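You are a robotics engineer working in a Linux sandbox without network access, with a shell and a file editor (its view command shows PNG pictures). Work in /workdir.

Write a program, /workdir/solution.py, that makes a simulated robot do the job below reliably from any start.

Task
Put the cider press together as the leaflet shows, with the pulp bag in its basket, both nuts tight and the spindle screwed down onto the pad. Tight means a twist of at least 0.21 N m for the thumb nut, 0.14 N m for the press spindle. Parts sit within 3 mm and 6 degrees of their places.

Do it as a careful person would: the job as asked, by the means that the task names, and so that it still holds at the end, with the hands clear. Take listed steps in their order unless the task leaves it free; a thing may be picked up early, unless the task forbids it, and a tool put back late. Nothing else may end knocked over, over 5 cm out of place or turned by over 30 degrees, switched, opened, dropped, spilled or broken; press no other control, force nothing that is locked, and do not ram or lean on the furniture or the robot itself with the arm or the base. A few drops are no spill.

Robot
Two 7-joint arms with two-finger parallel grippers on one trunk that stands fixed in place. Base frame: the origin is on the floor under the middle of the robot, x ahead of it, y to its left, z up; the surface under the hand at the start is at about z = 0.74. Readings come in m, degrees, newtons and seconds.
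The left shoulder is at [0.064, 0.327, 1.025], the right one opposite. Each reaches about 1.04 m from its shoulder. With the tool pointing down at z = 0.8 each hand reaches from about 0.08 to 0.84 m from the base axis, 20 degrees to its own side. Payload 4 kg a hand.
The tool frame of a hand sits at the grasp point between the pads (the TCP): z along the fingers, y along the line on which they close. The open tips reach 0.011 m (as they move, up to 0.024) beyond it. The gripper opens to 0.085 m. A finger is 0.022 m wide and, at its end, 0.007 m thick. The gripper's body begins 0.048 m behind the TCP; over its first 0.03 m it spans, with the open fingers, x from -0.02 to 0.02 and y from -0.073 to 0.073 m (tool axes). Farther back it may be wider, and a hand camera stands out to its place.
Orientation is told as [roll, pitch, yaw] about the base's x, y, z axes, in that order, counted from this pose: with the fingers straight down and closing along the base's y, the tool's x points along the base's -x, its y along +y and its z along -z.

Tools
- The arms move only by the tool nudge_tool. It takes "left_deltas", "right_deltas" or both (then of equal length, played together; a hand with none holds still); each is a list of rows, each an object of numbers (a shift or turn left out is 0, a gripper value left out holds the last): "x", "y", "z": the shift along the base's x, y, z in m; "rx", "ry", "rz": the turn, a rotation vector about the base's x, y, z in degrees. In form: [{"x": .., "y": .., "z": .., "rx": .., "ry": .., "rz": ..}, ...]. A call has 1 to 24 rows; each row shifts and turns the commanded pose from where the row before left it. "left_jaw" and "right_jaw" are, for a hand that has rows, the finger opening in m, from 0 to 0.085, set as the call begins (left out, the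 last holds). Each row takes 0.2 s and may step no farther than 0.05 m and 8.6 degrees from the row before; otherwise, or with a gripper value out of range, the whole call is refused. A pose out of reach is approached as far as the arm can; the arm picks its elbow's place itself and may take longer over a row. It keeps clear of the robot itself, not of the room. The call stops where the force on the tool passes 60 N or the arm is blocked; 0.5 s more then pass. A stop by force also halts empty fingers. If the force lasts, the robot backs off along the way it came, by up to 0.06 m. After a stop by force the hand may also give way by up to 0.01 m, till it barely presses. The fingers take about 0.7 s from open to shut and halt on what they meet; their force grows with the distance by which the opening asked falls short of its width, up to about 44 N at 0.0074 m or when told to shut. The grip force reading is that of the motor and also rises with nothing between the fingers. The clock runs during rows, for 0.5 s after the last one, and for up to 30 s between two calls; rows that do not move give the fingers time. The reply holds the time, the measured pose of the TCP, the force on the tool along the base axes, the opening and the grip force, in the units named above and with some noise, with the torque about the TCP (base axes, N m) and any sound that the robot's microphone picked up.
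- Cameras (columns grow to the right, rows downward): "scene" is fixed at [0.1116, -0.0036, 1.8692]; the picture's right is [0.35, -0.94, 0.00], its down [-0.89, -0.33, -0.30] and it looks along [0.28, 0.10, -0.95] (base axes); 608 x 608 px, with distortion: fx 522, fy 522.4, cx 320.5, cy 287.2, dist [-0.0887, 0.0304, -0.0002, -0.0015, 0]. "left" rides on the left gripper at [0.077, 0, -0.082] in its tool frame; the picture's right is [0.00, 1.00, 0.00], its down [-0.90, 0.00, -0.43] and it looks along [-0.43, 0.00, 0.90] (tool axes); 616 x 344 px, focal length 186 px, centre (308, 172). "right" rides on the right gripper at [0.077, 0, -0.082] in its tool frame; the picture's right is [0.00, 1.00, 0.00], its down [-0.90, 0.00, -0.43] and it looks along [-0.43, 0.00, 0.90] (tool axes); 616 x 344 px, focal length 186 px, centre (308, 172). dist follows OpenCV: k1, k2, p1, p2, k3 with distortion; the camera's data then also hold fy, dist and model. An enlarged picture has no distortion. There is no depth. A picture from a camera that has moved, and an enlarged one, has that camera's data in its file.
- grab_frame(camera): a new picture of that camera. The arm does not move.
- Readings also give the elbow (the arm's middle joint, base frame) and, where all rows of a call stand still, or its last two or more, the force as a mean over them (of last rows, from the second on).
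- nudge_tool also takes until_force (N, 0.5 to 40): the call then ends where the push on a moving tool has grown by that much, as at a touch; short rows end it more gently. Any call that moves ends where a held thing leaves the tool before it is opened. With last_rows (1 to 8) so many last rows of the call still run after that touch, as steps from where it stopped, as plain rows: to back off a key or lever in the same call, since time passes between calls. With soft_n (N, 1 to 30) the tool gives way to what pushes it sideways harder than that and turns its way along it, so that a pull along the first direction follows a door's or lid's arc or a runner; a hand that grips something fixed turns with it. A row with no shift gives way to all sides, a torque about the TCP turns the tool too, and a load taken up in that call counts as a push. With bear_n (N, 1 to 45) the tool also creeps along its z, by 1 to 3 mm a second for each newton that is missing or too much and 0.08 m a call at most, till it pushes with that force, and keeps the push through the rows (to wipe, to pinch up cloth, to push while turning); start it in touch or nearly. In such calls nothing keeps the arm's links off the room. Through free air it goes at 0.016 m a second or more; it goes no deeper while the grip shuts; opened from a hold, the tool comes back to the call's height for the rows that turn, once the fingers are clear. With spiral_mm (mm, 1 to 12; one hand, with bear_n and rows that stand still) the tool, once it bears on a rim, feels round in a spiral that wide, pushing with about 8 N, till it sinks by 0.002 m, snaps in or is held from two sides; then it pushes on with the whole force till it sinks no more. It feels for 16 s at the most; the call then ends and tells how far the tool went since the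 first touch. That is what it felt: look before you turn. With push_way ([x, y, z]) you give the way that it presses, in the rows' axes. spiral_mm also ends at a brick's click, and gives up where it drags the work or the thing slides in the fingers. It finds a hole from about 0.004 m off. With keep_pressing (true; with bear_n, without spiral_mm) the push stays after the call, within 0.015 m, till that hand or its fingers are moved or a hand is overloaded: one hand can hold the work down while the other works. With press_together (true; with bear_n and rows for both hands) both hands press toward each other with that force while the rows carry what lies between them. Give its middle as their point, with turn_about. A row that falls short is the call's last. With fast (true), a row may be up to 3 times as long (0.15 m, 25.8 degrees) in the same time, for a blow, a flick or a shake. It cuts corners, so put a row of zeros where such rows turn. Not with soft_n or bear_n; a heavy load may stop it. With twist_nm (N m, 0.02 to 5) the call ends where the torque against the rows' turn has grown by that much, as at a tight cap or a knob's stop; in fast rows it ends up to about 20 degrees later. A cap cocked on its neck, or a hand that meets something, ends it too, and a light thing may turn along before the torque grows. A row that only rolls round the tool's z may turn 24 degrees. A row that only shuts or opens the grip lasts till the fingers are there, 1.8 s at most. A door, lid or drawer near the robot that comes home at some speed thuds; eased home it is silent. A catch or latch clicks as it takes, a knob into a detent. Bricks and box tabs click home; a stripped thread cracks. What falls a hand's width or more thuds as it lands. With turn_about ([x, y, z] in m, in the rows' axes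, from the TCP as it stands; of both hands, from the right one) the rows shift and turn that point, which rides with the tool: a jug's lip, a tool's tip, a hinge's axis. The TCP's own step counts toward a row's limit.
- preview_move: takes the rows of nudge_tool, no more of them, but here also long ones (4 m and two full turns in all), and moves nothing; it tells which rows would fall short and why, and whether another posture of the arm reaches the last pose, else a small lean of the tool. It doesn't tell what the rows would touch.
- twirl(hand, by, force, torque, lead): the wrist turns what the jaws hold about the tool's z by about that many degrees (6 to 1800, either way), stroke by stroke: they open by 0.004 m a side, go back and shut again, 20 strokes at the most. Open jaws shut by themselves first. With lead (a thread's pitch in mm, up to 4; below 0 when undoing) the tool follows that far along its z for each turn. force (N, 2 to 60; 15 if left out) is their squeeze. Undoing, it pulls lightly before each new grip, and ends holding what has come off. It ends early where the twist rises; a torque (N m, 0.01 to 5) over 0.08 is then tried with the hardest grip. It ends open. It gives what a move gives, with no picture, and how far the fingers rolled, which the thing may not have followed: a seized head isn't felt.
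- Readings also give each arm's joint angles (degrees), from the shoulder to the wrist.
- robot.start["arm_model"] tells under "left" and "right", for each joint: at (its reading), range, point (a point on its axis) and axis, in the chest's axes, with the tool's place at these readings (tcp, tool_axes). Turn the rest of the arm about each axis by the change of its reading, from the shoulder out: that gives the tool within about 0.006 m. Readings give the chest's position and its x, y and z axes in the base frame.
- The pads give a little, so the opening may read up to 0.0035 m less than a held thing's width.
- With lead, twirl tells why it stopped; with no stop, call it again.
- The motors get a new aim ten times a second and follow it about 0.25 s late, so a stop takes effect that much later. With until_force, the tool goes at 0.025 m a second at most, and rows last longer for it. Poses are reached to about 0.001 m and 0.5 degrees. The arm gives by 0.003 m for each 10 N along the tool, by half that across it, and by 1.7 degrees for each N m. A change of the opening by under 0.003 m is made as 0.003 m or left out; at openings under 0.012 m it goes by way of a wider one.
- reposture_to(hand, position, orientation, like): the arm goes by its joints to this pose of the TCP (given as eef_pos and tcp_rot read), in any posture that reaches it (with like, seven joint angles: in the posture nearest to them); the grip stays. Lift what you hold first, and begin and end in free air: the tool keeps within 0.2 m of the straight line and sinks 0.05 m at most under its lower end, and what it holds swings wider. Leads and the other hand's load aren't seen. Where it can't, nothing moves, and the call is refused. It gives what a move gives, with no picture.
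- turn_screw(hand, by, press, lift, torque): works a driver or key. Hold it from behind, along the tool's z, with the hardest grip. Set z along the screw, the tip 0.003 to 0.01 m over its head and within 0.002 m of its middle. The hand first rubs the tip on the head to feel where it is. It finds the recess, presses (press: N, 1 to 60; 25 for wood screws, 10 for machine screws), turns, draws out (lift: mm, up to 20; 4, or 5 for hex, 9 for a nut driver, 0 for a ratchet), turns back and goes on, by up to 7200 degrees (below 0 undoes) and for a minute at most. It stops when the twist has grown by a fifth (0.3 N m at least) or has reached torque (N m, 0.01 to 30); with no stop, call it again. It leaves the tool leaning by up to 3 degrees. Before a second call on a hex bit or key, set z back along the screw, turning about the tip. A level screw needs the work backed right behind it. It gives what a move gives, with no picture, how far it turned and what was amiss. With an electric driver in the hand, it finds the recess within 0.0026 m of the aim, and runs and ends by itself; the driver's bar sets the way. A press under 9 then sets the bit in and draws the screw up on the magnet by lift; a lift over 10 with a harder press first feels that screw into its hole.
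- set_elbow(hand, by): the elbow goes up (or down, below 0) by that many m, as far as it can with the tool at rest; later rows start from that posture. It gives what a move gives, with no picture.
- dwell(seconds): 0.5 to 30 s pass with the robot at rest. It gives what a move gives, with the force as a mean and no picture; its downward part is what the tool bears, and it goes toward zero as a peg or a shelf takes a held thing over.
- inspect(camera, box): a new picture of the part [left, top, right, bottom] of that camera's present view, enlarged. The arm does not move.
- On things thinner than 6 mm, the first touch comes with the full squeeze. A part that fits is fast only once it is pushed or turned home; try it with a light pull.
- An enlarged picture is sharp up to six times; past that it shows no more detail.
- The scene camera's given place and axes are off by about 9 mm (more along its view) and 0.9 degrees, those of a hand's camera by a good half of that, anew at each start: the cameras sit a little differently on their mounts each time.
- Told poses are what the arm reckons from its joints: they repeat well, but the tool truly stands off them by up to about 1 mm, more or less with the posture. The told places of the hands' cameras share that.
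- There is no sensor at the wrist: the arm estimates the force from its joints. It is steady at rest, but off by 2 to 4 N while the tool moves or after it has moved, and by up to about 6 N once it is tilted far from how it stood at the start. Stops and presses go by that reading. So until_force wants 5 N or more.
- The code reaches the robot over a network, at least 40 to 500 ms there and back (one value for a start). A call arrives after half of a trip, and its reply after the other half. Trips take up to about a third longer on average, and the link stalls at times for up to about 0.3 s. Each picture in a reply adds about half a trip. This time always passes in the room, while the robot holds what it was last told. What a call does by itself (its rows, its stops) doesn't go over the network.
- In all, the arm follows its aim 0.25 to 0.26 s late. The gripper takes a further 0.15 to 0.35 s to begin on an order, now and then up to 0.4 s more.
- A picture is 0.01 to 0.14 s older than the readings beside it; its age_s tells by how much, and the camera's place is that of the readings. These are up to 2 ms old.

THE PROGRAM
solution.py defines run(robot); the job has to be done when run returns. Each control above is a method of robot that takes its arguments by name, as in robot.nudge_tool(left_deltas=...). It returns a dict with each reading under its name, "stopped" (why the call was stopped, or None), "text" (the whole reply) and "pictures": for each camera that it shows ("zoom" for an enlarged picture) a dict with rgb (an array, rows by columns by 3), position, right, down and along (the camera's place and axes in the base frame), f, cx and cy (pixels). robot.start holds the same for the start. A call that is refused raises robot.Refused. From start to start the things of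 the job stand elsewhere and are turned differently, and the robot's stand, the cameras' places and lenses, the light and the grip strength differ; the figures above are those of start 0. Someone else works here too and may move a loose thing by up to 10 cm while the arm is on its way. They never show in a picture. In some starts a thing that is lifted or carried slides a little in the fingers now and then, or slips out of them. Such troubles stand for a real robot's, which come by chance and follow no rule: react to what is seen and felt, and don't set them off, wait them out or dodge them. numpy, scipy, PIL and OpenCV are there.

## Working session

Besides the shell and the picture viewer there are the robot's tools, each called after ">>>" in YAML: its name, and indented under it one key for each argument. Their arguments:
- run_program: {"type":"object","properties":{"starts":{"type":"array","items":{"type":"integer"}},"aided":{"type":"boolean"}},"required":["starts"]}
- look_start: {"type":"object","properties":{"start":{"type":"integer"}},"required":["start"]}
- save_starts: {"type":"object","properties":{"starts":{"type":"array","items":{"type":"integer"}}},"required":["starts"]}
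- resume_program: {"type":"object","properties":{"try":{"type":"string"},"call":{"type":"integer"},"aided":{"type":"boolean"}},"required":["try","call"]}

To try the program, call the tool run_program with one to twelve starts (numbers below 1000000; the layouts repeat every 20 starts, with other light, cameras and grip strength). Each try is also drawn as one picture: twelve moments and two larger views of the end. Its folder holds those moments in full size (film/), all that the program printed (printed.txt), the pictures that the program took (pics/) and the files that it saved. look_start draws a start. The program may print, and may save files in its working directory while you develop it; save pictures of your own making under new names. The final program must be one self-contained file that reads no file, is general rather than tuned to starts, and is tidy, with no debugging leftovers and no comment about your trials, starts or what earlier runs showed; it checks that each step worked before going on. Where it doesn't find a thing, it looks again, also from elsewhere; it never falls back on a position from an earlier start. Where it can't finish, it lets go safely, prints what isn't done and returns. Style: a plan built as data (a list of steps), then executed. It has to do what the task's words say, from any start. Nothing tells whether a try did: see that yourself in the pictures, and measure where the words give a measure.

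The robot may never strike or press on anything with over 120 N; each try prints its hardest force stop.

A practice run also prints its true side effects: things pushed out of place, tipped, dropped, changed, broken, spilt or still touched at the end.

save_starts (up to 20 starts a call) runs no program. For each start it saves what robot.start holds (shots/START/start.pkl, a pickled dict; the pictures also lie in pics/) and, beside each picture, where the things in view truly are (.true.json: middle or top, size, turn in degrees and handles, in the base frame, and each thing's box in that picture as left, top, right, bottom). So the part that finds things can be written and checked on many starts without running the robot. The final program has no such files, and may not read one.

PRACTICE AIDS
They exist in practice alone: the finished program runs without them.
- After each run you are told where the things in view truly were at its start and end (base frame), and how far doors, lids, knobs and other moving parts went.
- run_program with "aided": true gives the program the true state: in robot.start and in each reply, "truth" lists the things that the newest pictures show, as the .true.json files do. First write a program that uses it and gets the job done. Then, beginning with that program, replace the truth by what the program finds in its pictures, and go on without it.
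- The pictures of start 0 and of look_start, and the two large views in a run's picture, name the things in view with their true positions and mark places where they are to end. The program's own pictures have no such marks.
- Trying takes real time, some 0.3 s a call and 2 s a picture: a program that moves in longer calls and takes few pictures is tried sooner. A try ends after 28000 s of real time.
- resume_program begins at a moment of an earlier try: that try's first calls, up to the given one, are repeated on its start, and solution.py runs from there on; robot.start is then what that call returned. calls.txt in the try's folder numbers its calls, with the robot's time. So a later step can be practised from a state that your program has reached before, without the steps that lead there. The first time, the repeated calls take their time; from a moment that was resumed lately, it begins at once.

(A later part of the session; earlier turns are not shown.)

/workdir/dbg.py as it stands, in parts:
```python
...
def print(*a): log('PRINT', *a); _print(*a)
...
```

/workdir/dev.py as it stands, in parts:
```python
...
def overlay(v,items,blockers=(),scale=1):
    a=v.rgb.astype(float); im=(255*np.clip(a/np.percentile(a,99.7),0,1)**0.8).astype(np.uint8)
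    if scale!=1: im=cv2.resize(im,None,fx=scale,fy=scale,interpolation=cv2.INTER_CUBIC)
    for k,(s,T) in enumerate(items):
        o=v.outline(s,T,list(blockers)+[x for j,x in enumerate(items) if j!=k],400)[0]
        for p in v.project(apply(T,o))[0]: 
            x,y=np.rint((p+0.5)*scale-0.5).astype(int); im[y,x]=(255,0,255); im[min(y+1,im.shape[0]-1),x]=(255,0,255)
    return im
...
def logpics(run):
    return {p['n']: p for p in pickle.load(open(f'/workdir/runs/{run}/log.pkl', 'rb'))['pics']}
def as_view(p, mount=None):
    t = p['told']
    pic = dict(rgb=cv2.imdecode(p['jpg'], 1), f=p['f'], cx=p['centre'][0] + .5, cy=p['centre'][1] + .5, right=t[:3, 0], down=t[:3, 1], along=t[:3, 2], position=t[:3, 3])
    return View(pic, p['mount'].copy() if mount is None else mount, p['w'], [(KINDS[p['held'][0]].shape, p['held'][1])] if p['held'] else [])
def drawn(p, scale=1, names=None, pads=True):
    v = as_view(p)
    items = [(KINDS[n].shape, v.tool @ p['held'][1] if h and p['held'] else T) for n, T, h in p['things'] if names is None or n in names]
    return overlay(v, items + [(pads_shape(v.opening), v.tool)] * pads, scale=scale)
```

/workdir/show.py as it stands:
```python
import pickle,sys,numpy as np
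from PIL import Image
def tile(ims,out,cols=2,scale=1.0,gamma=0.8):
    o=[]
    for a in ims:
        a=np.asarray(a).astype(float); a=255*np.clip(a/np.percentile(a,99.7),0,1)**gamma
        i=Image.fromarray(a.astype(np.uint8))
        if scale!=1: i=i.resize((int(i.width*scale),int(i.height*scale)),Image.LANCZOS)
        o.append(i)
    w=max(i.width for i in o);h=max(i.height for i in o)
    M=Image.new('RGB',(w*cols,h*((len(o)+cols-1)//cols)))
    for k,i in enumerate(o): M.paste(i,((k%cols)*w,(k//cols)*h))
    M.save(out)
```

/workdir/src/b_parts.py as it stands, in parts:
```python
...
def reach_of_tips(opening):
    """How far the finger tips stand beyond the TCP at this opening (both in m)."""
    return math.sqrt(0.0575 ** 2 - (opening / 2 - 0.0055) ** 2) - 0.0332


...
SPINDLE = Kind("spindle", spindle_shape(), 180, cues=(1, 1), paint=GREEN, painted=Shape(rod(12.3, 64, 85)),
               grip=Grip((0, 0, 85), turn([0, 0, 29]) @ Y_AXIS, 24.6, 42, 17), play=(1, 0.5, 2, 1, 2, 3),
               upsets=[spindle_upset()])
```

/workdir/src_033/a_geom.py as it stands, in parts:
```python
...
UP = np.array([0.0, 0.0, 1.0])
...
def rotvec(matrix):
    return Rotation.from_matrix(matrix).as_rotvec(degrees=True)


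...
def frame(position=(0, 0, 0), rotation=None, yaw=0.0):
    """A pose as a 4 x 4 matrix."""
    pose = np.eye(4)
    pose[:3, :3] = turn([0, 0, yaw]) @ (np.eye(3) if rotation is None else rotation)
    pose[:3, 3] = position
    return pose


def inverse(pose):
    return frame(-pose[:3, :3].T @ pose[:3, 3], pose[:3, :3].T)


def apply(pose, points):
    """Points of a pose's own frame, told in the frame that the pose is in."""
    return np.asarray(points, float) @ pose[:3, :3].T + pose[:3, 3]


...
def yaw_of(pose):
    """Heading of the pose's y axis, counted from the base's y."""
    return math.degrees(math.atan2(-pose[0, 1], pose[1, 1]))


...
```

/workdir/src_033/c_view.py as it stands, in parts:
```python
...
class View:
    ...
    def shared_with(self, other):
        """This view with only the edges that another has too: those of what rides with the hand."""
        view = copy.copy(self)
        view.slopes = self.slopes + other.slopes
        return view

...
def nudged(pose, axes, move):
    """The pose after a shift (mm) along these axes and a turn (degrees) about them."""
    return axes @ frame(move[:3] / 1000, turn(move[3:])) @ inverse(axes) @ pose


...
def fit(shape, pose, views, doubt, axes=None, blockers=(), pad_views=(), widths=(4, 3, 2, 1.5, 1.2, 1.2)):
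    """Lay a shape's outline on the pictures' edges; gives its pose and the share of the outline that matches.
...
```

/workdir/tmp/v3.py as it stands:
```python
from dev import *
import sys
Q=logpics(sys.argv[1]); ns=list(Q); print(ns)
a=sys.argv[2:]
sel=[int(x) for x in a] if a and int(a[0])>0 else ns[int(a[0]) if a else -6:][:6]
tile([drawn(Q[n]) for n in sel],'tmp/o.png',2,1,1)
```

```bash
cd /workdir && awk '/^STEP/{on=($2==20)} on' runs/034_start108/log.txt | sed 's/nudge_ //; s/deltas=//; s/ t=[0-9.]*//' | cut -c1-300 | sed -n 51,75p; for r in 101 111 112 113 114 115 117 119; do echo == $r;  ./S 034_start$r 20 | grep -E 'twist_nm|TOUCH|uf=8' | sed 's/r\[.*\] twist/ twist/; s/ p=.* F=/ F=/; s/ w=[0-9.]*//; s/STOP=the torque.*/STOP/' | grep -v 'twist_nm=0.3 F=[^S]*$' | tr '\n' ';' | cut -c1-500; echo; done
```

```text
#680 l 1r[0.0,0.0,0.0,0.0,0.0,0.0] jaw=0.052 p=[478. 76.9 976.7] e=[0.1 0. -0.1][-0.1 0.1 0.1] F=[1 -1 -3] Tz=-0.11 w=52.0 q=[33 27 3 84 -2 69 -71]
#681 l 2r[0.0,0.0,32.7,0.0,0.0,0.0] p=[477.5 77.1 1009.7] e=[-0.4 0.2 0.2][-0.1 0. 0.1] F=[1 0 -2] Tz=-0.04 w=52.0 q=[33 26 3 80 -2 74 -71]
#682 l 1r[-0.1,-0.8,0.8,-0.1,0.1,7.3] jaw=0.0 p=[477.4 76.3 1010.4] e=[-0.4 0.2 0.2][0.1 -0.1 -0.1] F=[0 -1 0] Tz=-0.13 w=0.0 q=[34 26 5 80 -2 75 -78]
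#683 l 13r[0.0,0.0,-24.6,-0.0,0.0,0.0] until_force=6 p=[477.4 76.1 997.6] e=[-0.4 -0. 12. ][0.1 -0.1 -0.1] F=[0 1 -1] Tz=0.05 w=0.0 q=[34 26 5 81 -2 73 -78] STOP=stopped in row 11 (left hand): felt
#684 l 1r[0.0,0.0,8.0,0.0,0.0,0.0] p=[477.6 75.9 1005.5] e=[0.2 -0.2 -0.1][-0.1 -0.1 -0. ] F=[0 0 -1] Tz=-0.17 w=0.0 q=[34 26 5 80 -2 74 -78]
TOUCH 0.4
#685 l 1r[0.0,0.0,0.0,0.0,0.0,0.0] jaw=0.042 p=[477.7 75.8 1005.4] e=[0.3 -0.3 -0.2][-0.1 -0.1 -0. ] F=[0 0 0] Tz=-0.19 w=42.3 q=[34 26 5 80 -2 74 -78]
#686 l 4r[0.4,0.0,-12.9,-0.1,0.1,0.1] until_force=8 p=[477.7 75.8 992.5] e=[-0.1 -0.3 -0.2][0.1 -0.1 -0.1] F=[0 0 1] Tz=-0.09 w=42.3 q=[34 27 5 82 -2 72 -78]
#687 l 1r[0.0,0.0,0.0,0.0,0.0,0.0] jaw=0.052 p=[477.7 75.9 992.6] e=[-0.1 -0.2 -0.1][0.1 -0.1 0.4] F=[0 0 0] Tz=-0.09 w=52.4 q=[34 27 5 82 -2 72 -78]
#688 l 5r[0.0,0.0,-16.0,0.0,0.0,0.0] until_force=8 p=[477.8 76.1 976.1] e=[0. -0. -0.6][0.1 -0.1 0.4] F=[0 -1 -1] Tz=0.1 w=52.4 q=[34 28 5 84 -2 69 -78]
#689 l 24r[0.0,0.0,0.0,0.0,-0.0,-48.0] twist_nm=0.3 p=[477.9 77.1 976.5] e=[0.1 1. -0.2][0.1 0. 16.4] F=[1 0 -1] Tz=0.88 w=52.0 q=[30 28 -2 83 1 69 -49] STOP=stopped in row 19 (left hand): the torque grew by the amount asked
#690 l 2r[0.0,0.0,0.0,0.0,-0.0,10.0] p=[477.6 75.6 976.1] e=[-0.3 -1.5 -0.4][-0. 0. -1.2] F=[1 0 -1] Tz=-0.11 w=55.2 q=[31 28 0 83 0 69 -57] STOP=stopped in row 2 (left hand): the held thing left the tool
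PRINT tighten the spindle: the left arm was held up
#691 l 3r[0.0,0.0,30.1,0.0,0.0,0.0] p=[477.6 75.7 1006.7] e=[0. 0.1 0.5][-0. -0.1 -0.1] F=[0 -2 -3] Tz=-0.13 w=52.4 q=[31 26 0 80 0 74 -57]
#692 r 1r[0.0,0.0,0.0,0.0,0.0,0.0] p=[419.9 -449.9 1079.6] e=[0. 0.2 0. ][0. 0. 0.1] F=[0 0 -1] Tz=0.09 w=44.0 q=[-38 11 -24 89 4 81 104]
#693 l 4r[0.2,0.5,4.1,-0.1,-0.1,22.8] jaw=0.0 p=[478.1 76.3 1010.6] e=[0.3 0.2 0.4][0.1 0.1 0.2] F=[0 -1 -2] Tz=0.01 w=0.0 q=[34 26 5 79 -2 75 -78]
#694 l 13r[0.0,0.0,-24.6,0.0,0.0,0.0] until_force=6 p=[477.8 76.3 997.3] e=[0. 0.2 11.7][0.1 0.1 -0. ] F=[1 -2 -1] Tz=0.02 w=0.0 q=[34 27 5 81 -2 73 -78] STOP=stopped in row 10 (left hand): felt
#695 l 1r[0.0,0.0,8.0,0.0,0.0,0.0] p=[478.1 76.4 1005.3] e=[0.3 0.1 0. ][-0.1 -0.1 -0. ] F=[2 -2 -3] Tz=-0.08 w=0.0 q=[34 26 5 80 -2 74 -78]
TOUCH 0.1
#696 l 1r[0.0,0.0,0.0,0.0,0.0,0.0] jaw=0.042 p=[478.1 76.4 1005.1] e=[0.3 0.1 -0.2][0. 0. 0.] F=[2 -2 -3] Tz=-0.08 w=41.6 q=[34 26 5 80 -2 74 -78]
#697 l 4r[-0.0,-0.2,-12.9,-0.1,-0.1,0.0] until_force=8 p=[478. 76.4 992.1] e=[0.2 0.3 -0.3][0.1 0.1 -0. ] F=[0 -2 -3] Tz=0.03 w=41.6 q=[34 27 5 82 -2 72 -78]
#698 l 1r[0.0,0.0,0.0,0.0,0.0,0.0] jaw=0.052 p=[477.9 76.4 992.4] e=[0.1 0.3 0. ][0.1 0.1 -0. ] F=[0 -2 -3] Tz=0.03 w=51.6 q=[34 27 5 82 -2 72 -78]
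#699 l 5r[0.0,0.0,-16.0,0.0,0.0,0.0] until_force=8 p=[477.9 76.3 976.7] e=[0.1 0.2 0.3][0.1 0.1 -0. ] F=[0 -1 -2] Tz=0.03 w=51.6 q=[34 28 5 83 -2 69 -78]
#700 l 24r[0.0,0.0,0.0,-0.0,-0.0,-48.0] twist_nm=0.3 p=[478. 76.4 976.5] e=[0.2 0.3 0.1][-0.2 0.2 16.6] F=[0 -2 -2] Tz=0.14 w=52.0 q=[29 28 -2 83 1 69 -49] STOP=stopped in row 18 (left hand): the torque grew by the amount asked
#701 l 2r[0.0,0.0,0.0,0.0,0.0,10.0] p=[478. 76.2 976.4] e=[0. -0.2 -0.1][-0.1 0. -0.5] F=[-1 -2 -1] Tz=-0.12 w=51.6 q=[31 28 0 83 0 69 -57]
== 101
TOUCH 15.9;TOUCH 8.8;TOUCH 1.6;TOUCH -0.7;#645 l 24 twist_nm=0.3 F=[-3 1 0] Tz=0.43 q7=-56 STOP;TOUCH -0.7;#656 l 24 twist_nm=0.3 F=[-4 2 -1] Tz=0.43 q7=-56 STOP;

== 111
TOUCH 17.5;TOUCH 9.7;TOUCH 1.6;#659 l 5r[0,0,-16.0,0,0,0] uf=8 F=[-2 -1 2] Tz=0.12 q7=-77 STOP=felt;#664 l 24 twist_nm=0.3 F=[-2 -1 0] Tz=0.21 q7=-59 STOP;TOUCH 0.9;#675 l 24 twist_nm=0.3 F=[-1 0 2] Tz=0.09 q7=-58 STOP;

== 112
TOUCH 17.3;TOUCH 9.7;TOUCH 1.4;TOUCH 0.7;#641 l 24 twist_nm=0.3 F=[-1 0 0] Tz=0.25 q7=-48 STOP;TOUCH 0.3;#655 l 24 twist_nm=0.3 F=[-1 0 0] Tz=0.26 q7=-49 STOP;

== 113
TOUCH 16.2;TOUCH 8.1;TOUCH 0;TOUCH -0.6;#644 l 24 twist_nm=0.3 F=[2 1 1] Tz=0.45 q7=-52 STOP;TOUCH -0.9;#658 l 24 twist_nm=0.3 F=[2 1 0] Tz=0.26 q7=-52 STOP;

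== 114
TOUCH 16.7;TOUCH 8.8;TOUCH 0.8;TOUCH 0.1;#764 l 24 twist_nm=0.3 F=[1 1 -2] Tz=0.2 q7=-49 STOP;TOUCH -0.5;#775 l 24 twist_nm=0.3 F=[2 0 -2] Tz=0.05 q7=-49 STOP;

== 115
TOUCH 17.1;TOUCH 8.9;TOUCH 1.2;#600 l 5r[0,0,-16.0,0,0,0] uf=8 F=[-1 1 2] Tz=0.07 q7=-80 STOP=felt;#606 l 24 twist_nm=0.3 F=[-1 0 0] Tz=0.27 q7=-49 STOP;TOUCH 0.3;#617 l 24 twist_nm=0.3 F=[0 0 0] Tz=0.28 q7=-49 STOP;

== 117
TOUCH 17.1;TOUCH 9.1;TOUCH 1.2;#753 l 5r[0,0,-16.0,0,0,0] uf=8 F=[-2 1 2] Tz=0.02 q7=-75 STOP=felt;#759 l 24 twist_nm=0.3 F=[0 1 -1] Tz=0.39 q7=-45 STOP;TOUCH 0.1;#773 l 24 twist_nm=0.3 F=[-1 1 0] Tz=0.2 q7=-45 STOP;

== 119
TOUCH 17.0;TOUCH 9.2;TOUCH 1.2;#618 l 5r[0,0,-16.0,0,0,0] uf=8 F=[-2 1 1] Tz=0.01 q7=-78 STOP=felt;#624 l 24 twist_nm=0.3 F=[0 1 0] Tz=0.12 q7=-41 STOP;TOUCH 0;#635 l 24 twist_nm=0.3 F=[-1 0 0] Tz=0.12 q7=-42 STOP;
```

```bash
cd /workdir && grep inspec runs/034_start116/log.txt | tail -32 | cut -d' ' -f1 | tr '\n' ' '; ./py tmp/v3.py 034_start116 552 555 569 571 573 575 2>&1 | tail -1 | cut -c1-100
```

```text
#478 #479 #480 #539 #541 #551 #552 #553 #555 #556 #557 #569 #573 #575 #577 #579 #581 #583 #585 #587 #591 #593 #595 #597 #610 #612 #614 #616 #620 #622 #624 #626 KeyError: 571
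```

```bash
cd /workdir && ./py tmp/v3.py 034_start116 551 555 557 569 577 579 2>&1 | tail -1 | cut -c1-10; awk '/^STEP/{on=($2==19)} on' runs/034_start116/log.txt | sed 's/nudge_ //; s/deltas=//; s/ t=[0-9.]*//' | grep -E '^ *#5(4[2-9]|5|6)' | cut -c1-200
```

```text
[5, 7, 9, 
#542 l 17r[19.4,8.0,-78.0,-0.7,29.2,-126.3] jaw=0.022 p=[609. 418.5 805.1] e=[-0. 0.2 0.2][0.3 0.3 0. ] F=[-1 0 -1] Tz=-0.12 w=22.4 q=[6 62 -2 59 31 83 44]
#543 l 1r[0.0,0.0,0.0,-0.0,-0.0,0.0] jaw=0.022 p=[608.8 418.4 804.7] e=[-0.2 0.1 -0.2][0.2 0.3 0.1] F=[-1 -1 -1] Tz=-0.16 w=22.4 q=[5 62 -2 59 31 83 44]
#544 l 4r[0.0,0.0,-19.3,0.0,-0.0,0.0] until_force=8 p=[608.5 418.7 785. ] e=[-0.5 0.4 -0.6][0.2 0.3 0.1] F=[-2 0 0] Tz=-0.13 w=22.4 q=[5 64 -2 60 31 81 43]
#545 l 5r[0.0,0.0,-18.0,0.0,0.0,0.0] until_force=8 p=[608.4 419. 768.3] e=[-0.6 0.7 0.7][0.2 0.2 0.1] F=[-2 0 2] Tz=-0.2 w=22.8 q=[6 66 -2 60 31 80 42]
#546 l 1r[0.5,-0.5,-0.6,-0.2,-0.2,-0.1] p=[608.9 417.8 767.2] e=[-0.7 0. 0.1][0. 0. 0.2] F=[-1 -1 1] Tz=-0.15 w=22.8 q=[5 65 -2 60 31 79 42]
#547 l 1r[0.1,0.4,0.3,0.1,0.1,-0.1] p=[608.6 418.4 766.8] e=[-1.1 0.2 -0.6][-0.1 -0.1 0.3] F=[-2 -1 0] Tz=-0.15 w=22.8 q=[5 65 -2 60 31 79 42]
#548 l 1r[0.0,0.0,0.0,0.0,0.0,0.0] jaw=0.0 p=[609.1 419.3 768.4] e=[-0.6 1.1 1. ][0.1 0.4 -0. ] F=[-3 0 3] Tz=-0.16 w=11.6 q=[5 66 -2 60 31 80 43]
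#549 l 3r[0.0,0.0,38.3,0.0,0.0,0.0] p=[608.6 418.6 805.4] e=[-1.1 0.4 -0.3][0. 0.4 -0.1] F=[-2 -2 -3] Tz=-0.27 w=11.6 q=[5 62 -2 60 31 82 44]
#550 l 12r[-110.1,-105.0,37.0,-73.9,-39.7,-1.6] p=[498.8 314.3 843.2] e=[-0.8 1.1 0.5][0. -0.1 -0. ] F=[3 -1 -2] Tz=-0.05 w=11.6 q=[-67 59 -59 118 -2 20 92]
#551 inspec l box=[196, 137, 411, 258]
#552 inspec l box=[70, 98, 510, 344]
#553 inspec l box=[214, 183, 337, 252]
#554 l 3r[57.7,29.8,1.1,-0.0,-0.0,-0.0] p=[556.2 343.3 843.2] e=[-1.1 0.3 -0.6][-0. 0.2 -0.3] F=[1 -2 -2] Tz=0.14 w=11.6 q=[-63 62 -57 106 -1 29 91]
#555 inspec l box=[196, 137, 411, 258]
#556 inspec l box=[139, 98, 580, 344]
#557 inspec l box=[277, 184, 400, 253]
#558 l 2r[-26.9,-20.0,0.0,0.2,0.5,0.3] p=[529.8 323.8 843.7] e=[-0.6 0.7 -0.1][0.3 0. -0. ] F=[2 -1 0] Tz=-0.06 w=11.6 q=[-64 60 -58 112 -1 23 90]
#559 l 1r[0.0,0.0,2.4,0.0,0.0,0.0] until_force=8 p=[529.9 323.7 846.4] e=[-0.5 0.6 0.1][0.2 0.1 -0.1] F=[2 -2 -2] Tz=-0.05 w=11.6 q=[-64 59 -58 112 -1 24 90]
#560 l 1r[0.4,-0.5,-0.1,-0.2,-0.1,0.1] p=[529.9 323.8 845.9] e=[-1. 1.2 -0.2][0.4 0.2 -0.2] F=[2 -2 -2] Tz=-0.05 w=11.6 q=[-64 59 -58 112 -1 24 90]
#561 l 1r[0.4,-0.6,0.3,-0.2,-0.1,0.1] p=[530.8 322.9 846.6] e=[-0.5 0.9 0.2][0.2 -0.1 -0.3] F=[1 -2 -2] Tz=0.06 w=11.6 q=[-64 60 -58 112 -1 24 90]
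#562 l 13r[0.0,0.0,-32.0,0.0,0.0,0.0] until_force=10 p=[530.9 322.7 824. ] e=[-0.4 0.7 9.6][0.2 -0.1 -0.3] F=[2 -1 1] Tz=-0.02 w=11.6 q=[-64 62 -57 112 0 21 91] STOP=stopped in row 12 (left hand): fel
#563 l 1r[0.0,0.0,0.0,0.0,0.0,0.0] jaw=0.022 p=[530.9 322.7 824. ] e=[0. 0. 0.][0. 0. 0.] F=[2 -2 1] Tz=-0.02 w=21.7 q=[-64 62 -57 112 0 21 91]
#564 l 4r[-18.3,34.0,10.5,0.0,0.0,0.0] p=[512.4 356.7 834.4] e=[-0.2 0. -0.1][0. -0.1 -0. ] F=[1 -3 0] Tz=0.18 w=21.7 q=[-70 62 -58 112 1 26 93]
#565 l 4r[0.0,0.0,45.0,0.0,0.0,0.0] p=[511.6 356.7 878.9] e=[-1. 0. -0.6][0.1 0. 0. ] F=[1 -2 1] Tz=-0.11 w=21.7 q=[-71 56 -62 111 -1 31 90]
#566 l 8r[-92.6,93.3,200.5,45.8,12.0,-27.2] p=[419.4 449.9 1079.8] e=[-0.6 -0.1 -0.2][-0.1 -0.1 0.5] F=[1 0 0] Tz=-0.07 w=21.7 q=[-65 18 -62 88 16 83 91]
#567 repost l p=[420.4 450. 1080.3] e=[0.4 0. 0.3][0. 0.2 0. ] F=[1 0 0] Tz=-0.15 w=21.7 q=[-39 11 -25 89 5 81 104]
#568 l 18r[118.1,-141.8,-181.6,0.1,-0.1,138.4] jaw=0.042 p=[538.4 308.1 898.2] e=[-0.1 -0.1 -0.5][0.3 0. 0.1] F=[-2 0 2] Tz=0.17 w=41.6 q=[4 31 1 93 0 56 -50]
#569 inspec l box=[0, 0, 616, 344]
```

View /workdir/tmp/o.png

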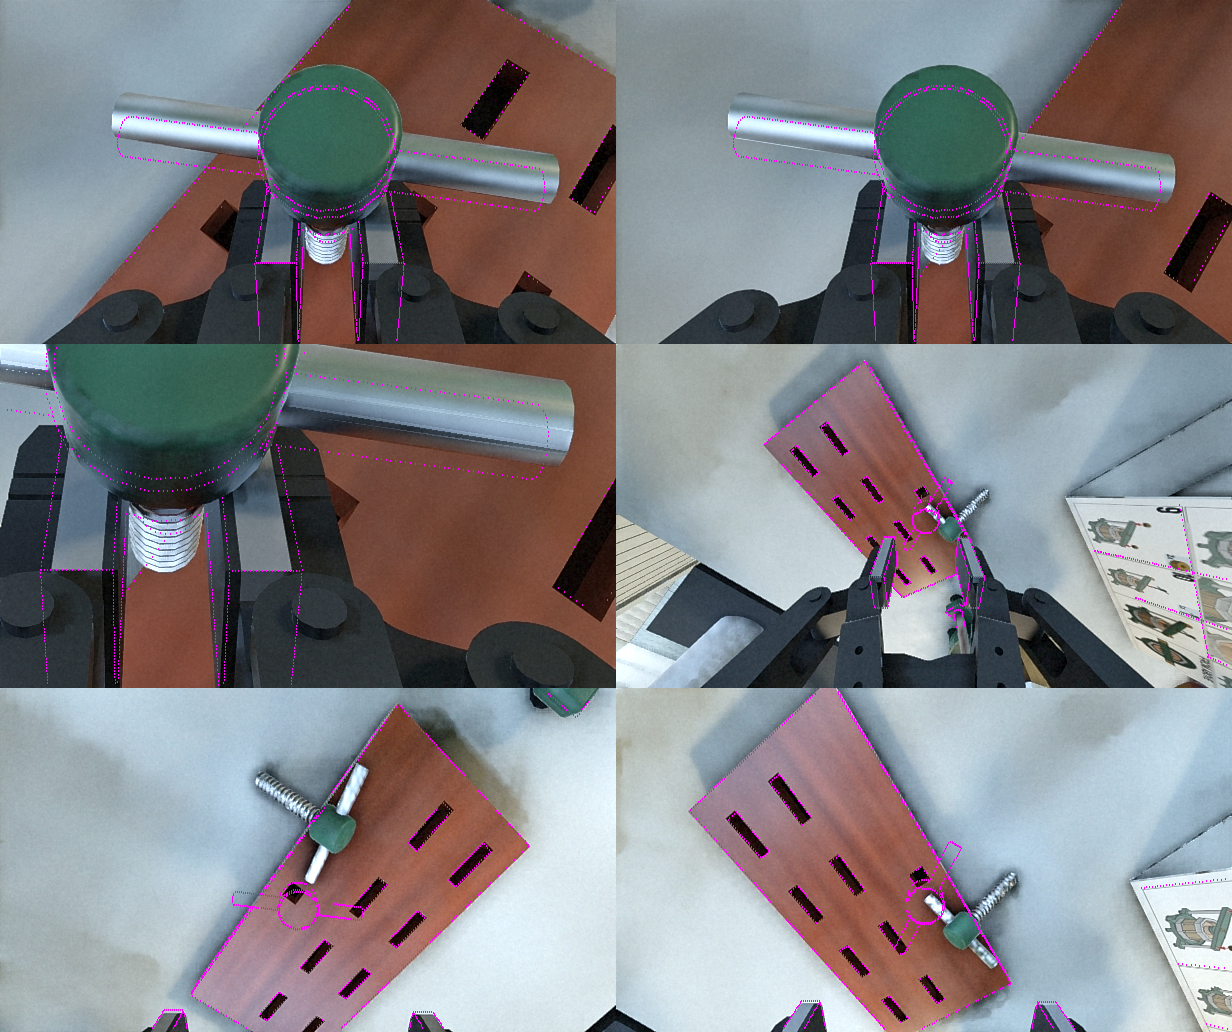

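```bash
cd /workdir && cat dev.py | head -60; cat > tmp/h1.py <<'E'
from dev import *
Q=logpics('034_start116')
a,b=as_view(Q[551]),as_view(Q[555])
v=b.shared_with(a); hold=Q[555]['held'][1]
pose=v.tool@hold
axes=frame(apply(v.tool,UP*(reach_of_tips(0.0116)-0.005)),yaw=yaw_of(v.tool))
R=[]
for dx in (-6,-3,0,3,6):
  for dz in (-12,-8,-4,0,4,8):
    for t in (-6,0,6):
        st=nudged(pose,axes,np.array([dx,0,dz,0,t,0]))
        f,s=fit(SPINDLE.shape,st,[v],SPINDLE.play,axes)
        ch=inverse(axes)@f@inverse(pose)@axes
        R.append((s,np.r_[1e3*ch[:3,3],rotvec(ch[:3,:3])].round(1),f))
R.sort(key=lambda r:-r[0])
for r in R[:14]: print(round(r[0],2),r[1])
print(fit(SPINDLE.shape,pose,[v],SPINDLE.play,axes)[1])
ims=[overlay(b,[(SPINDLE.shape,R[0][2])])]
ims+= [drawn(Q[n]) for n in (539,541)]
tile(ims,'tmp/o.png',2,1,1)
E
./py tmp/h1.py
```

```text
import glob,pickle,sys
for f in sorted(glob.glob('/workdir/src/[a-y]_*.py')): exec(compile(open(f).read(),f,'exec'))
from show import tile
np.set_printoptions(precision=4,suppress=True,linewidth=160)
def overlay(v,items,blockers=(),scale=1):
    a=v.rgb.astype(float); im=(255*np.clip(a/np.percentile(a,99.7),0,1)**0.8).astype(np.uint8)
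    if scale!=1: im=cv2.resize(im,None,fx=scale,fy=scale,interpolation=cv2.INTER_CUBIC)
    for k,(s,T) in enumerate(items):
        o=v.outline(s,T,list(blockers)+[x for j,x in enumerate(items) if j!=k],400)[0]
        for p in v.project(apply(T,o))[0]: 
            x,y=np.rint((p+0.5)*scale-0.5).astype(int); im[y,x]=(255,0,255); im[min(y+1,im.shape[0]-1),x]=(255,0,255)
    return im
def crop(v,im,s,T,pad=15):
    p=v.project(apply(T,s.corners()))[0]; a=np.clip(p.min(0)-pad,0,v.size-2).astype(int); b=np.clip(p.max(0)+pad,a+2,v.size).astype(int)
    return im[a[1]:b[1],a[0]:b[0]]
KINDS = {k.name: k for k in list(globals().values()) if isinstance(k, Kind)}
def logpics(run):
    return {p['n']: p for p in pickle.load(open(f'/workdir/runs/{run}/log.pkl', 'rb'))['pics']}
def as_view(p, mount=None):
    t = p['told']
    pic = dict(rgb=cv2.imdecode(p['jpg'], 1), f=p['f'], cx=p['centre'][0] + .5, cy=p['centre'][1] + .5, right=t[:3, 0], down=t[:3, 1], along=t[:3, 2], position=t[:3, 3])
    return View(pic, p['mount'].copy() if mount is None else mount, p['w'], [(KINDS[p['held'][0]].shape, p['held'][1])] if p['held'] else [])
def drawn(p, scale=1, names=None, pads=True):
    v = as_view(p)
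    items = [(KINDS[n].shape, v.tool @ p['held'][1] if h and p['held'] else T) for n, T, h in p['things'] if names is None or n in names]
    return overlay(v, items + [(pads_shape(v.opening), v.tool)] * pads, scale=scale)
0.51 [ 0.3  0.3  4.1 -0.1 -5.8 -0.6]
0.44 [-2.1  0.  -1.4 -0.5 -6.2 -1.1]
0.44 [ 2.7 -0.1  8.1 -0.5 -6.1  0.8]
0.43 [ 0.4  0.3  3.1 -0.1 -6.1 -0.2]
0.43 [-4.5 -0.3  3.4 -0.7  4.3 -0.1]
0.42 [-2.3 -0.5  8.3 -1.   4.  -0.6]
0.42 [-4.8 -0.3 -1.  -0.5  0.2 -0.8]
0.42 [-2.8  0.1  3.5 -0.7  0.   0.6]
0.4 [-6.2 -0.4  3.2 -1.3  5.7 -0.3]
0.4 [-2.4  0.1  3.6  0.2  0.5 -0.1]
0.38 [-2.9  0.3  5.   0.  -0.5 -0.7]
0.38 [-2.6  0.2 -1.  -0.4 -5.5 -0.4]
0.37 [-0.1  0.3  8.2  0.1 -0.6 -0.2]
0.36 [ -0.1   0.1 -12.8  -0.3   0.4  -0.6]
0.2828777157549743
```

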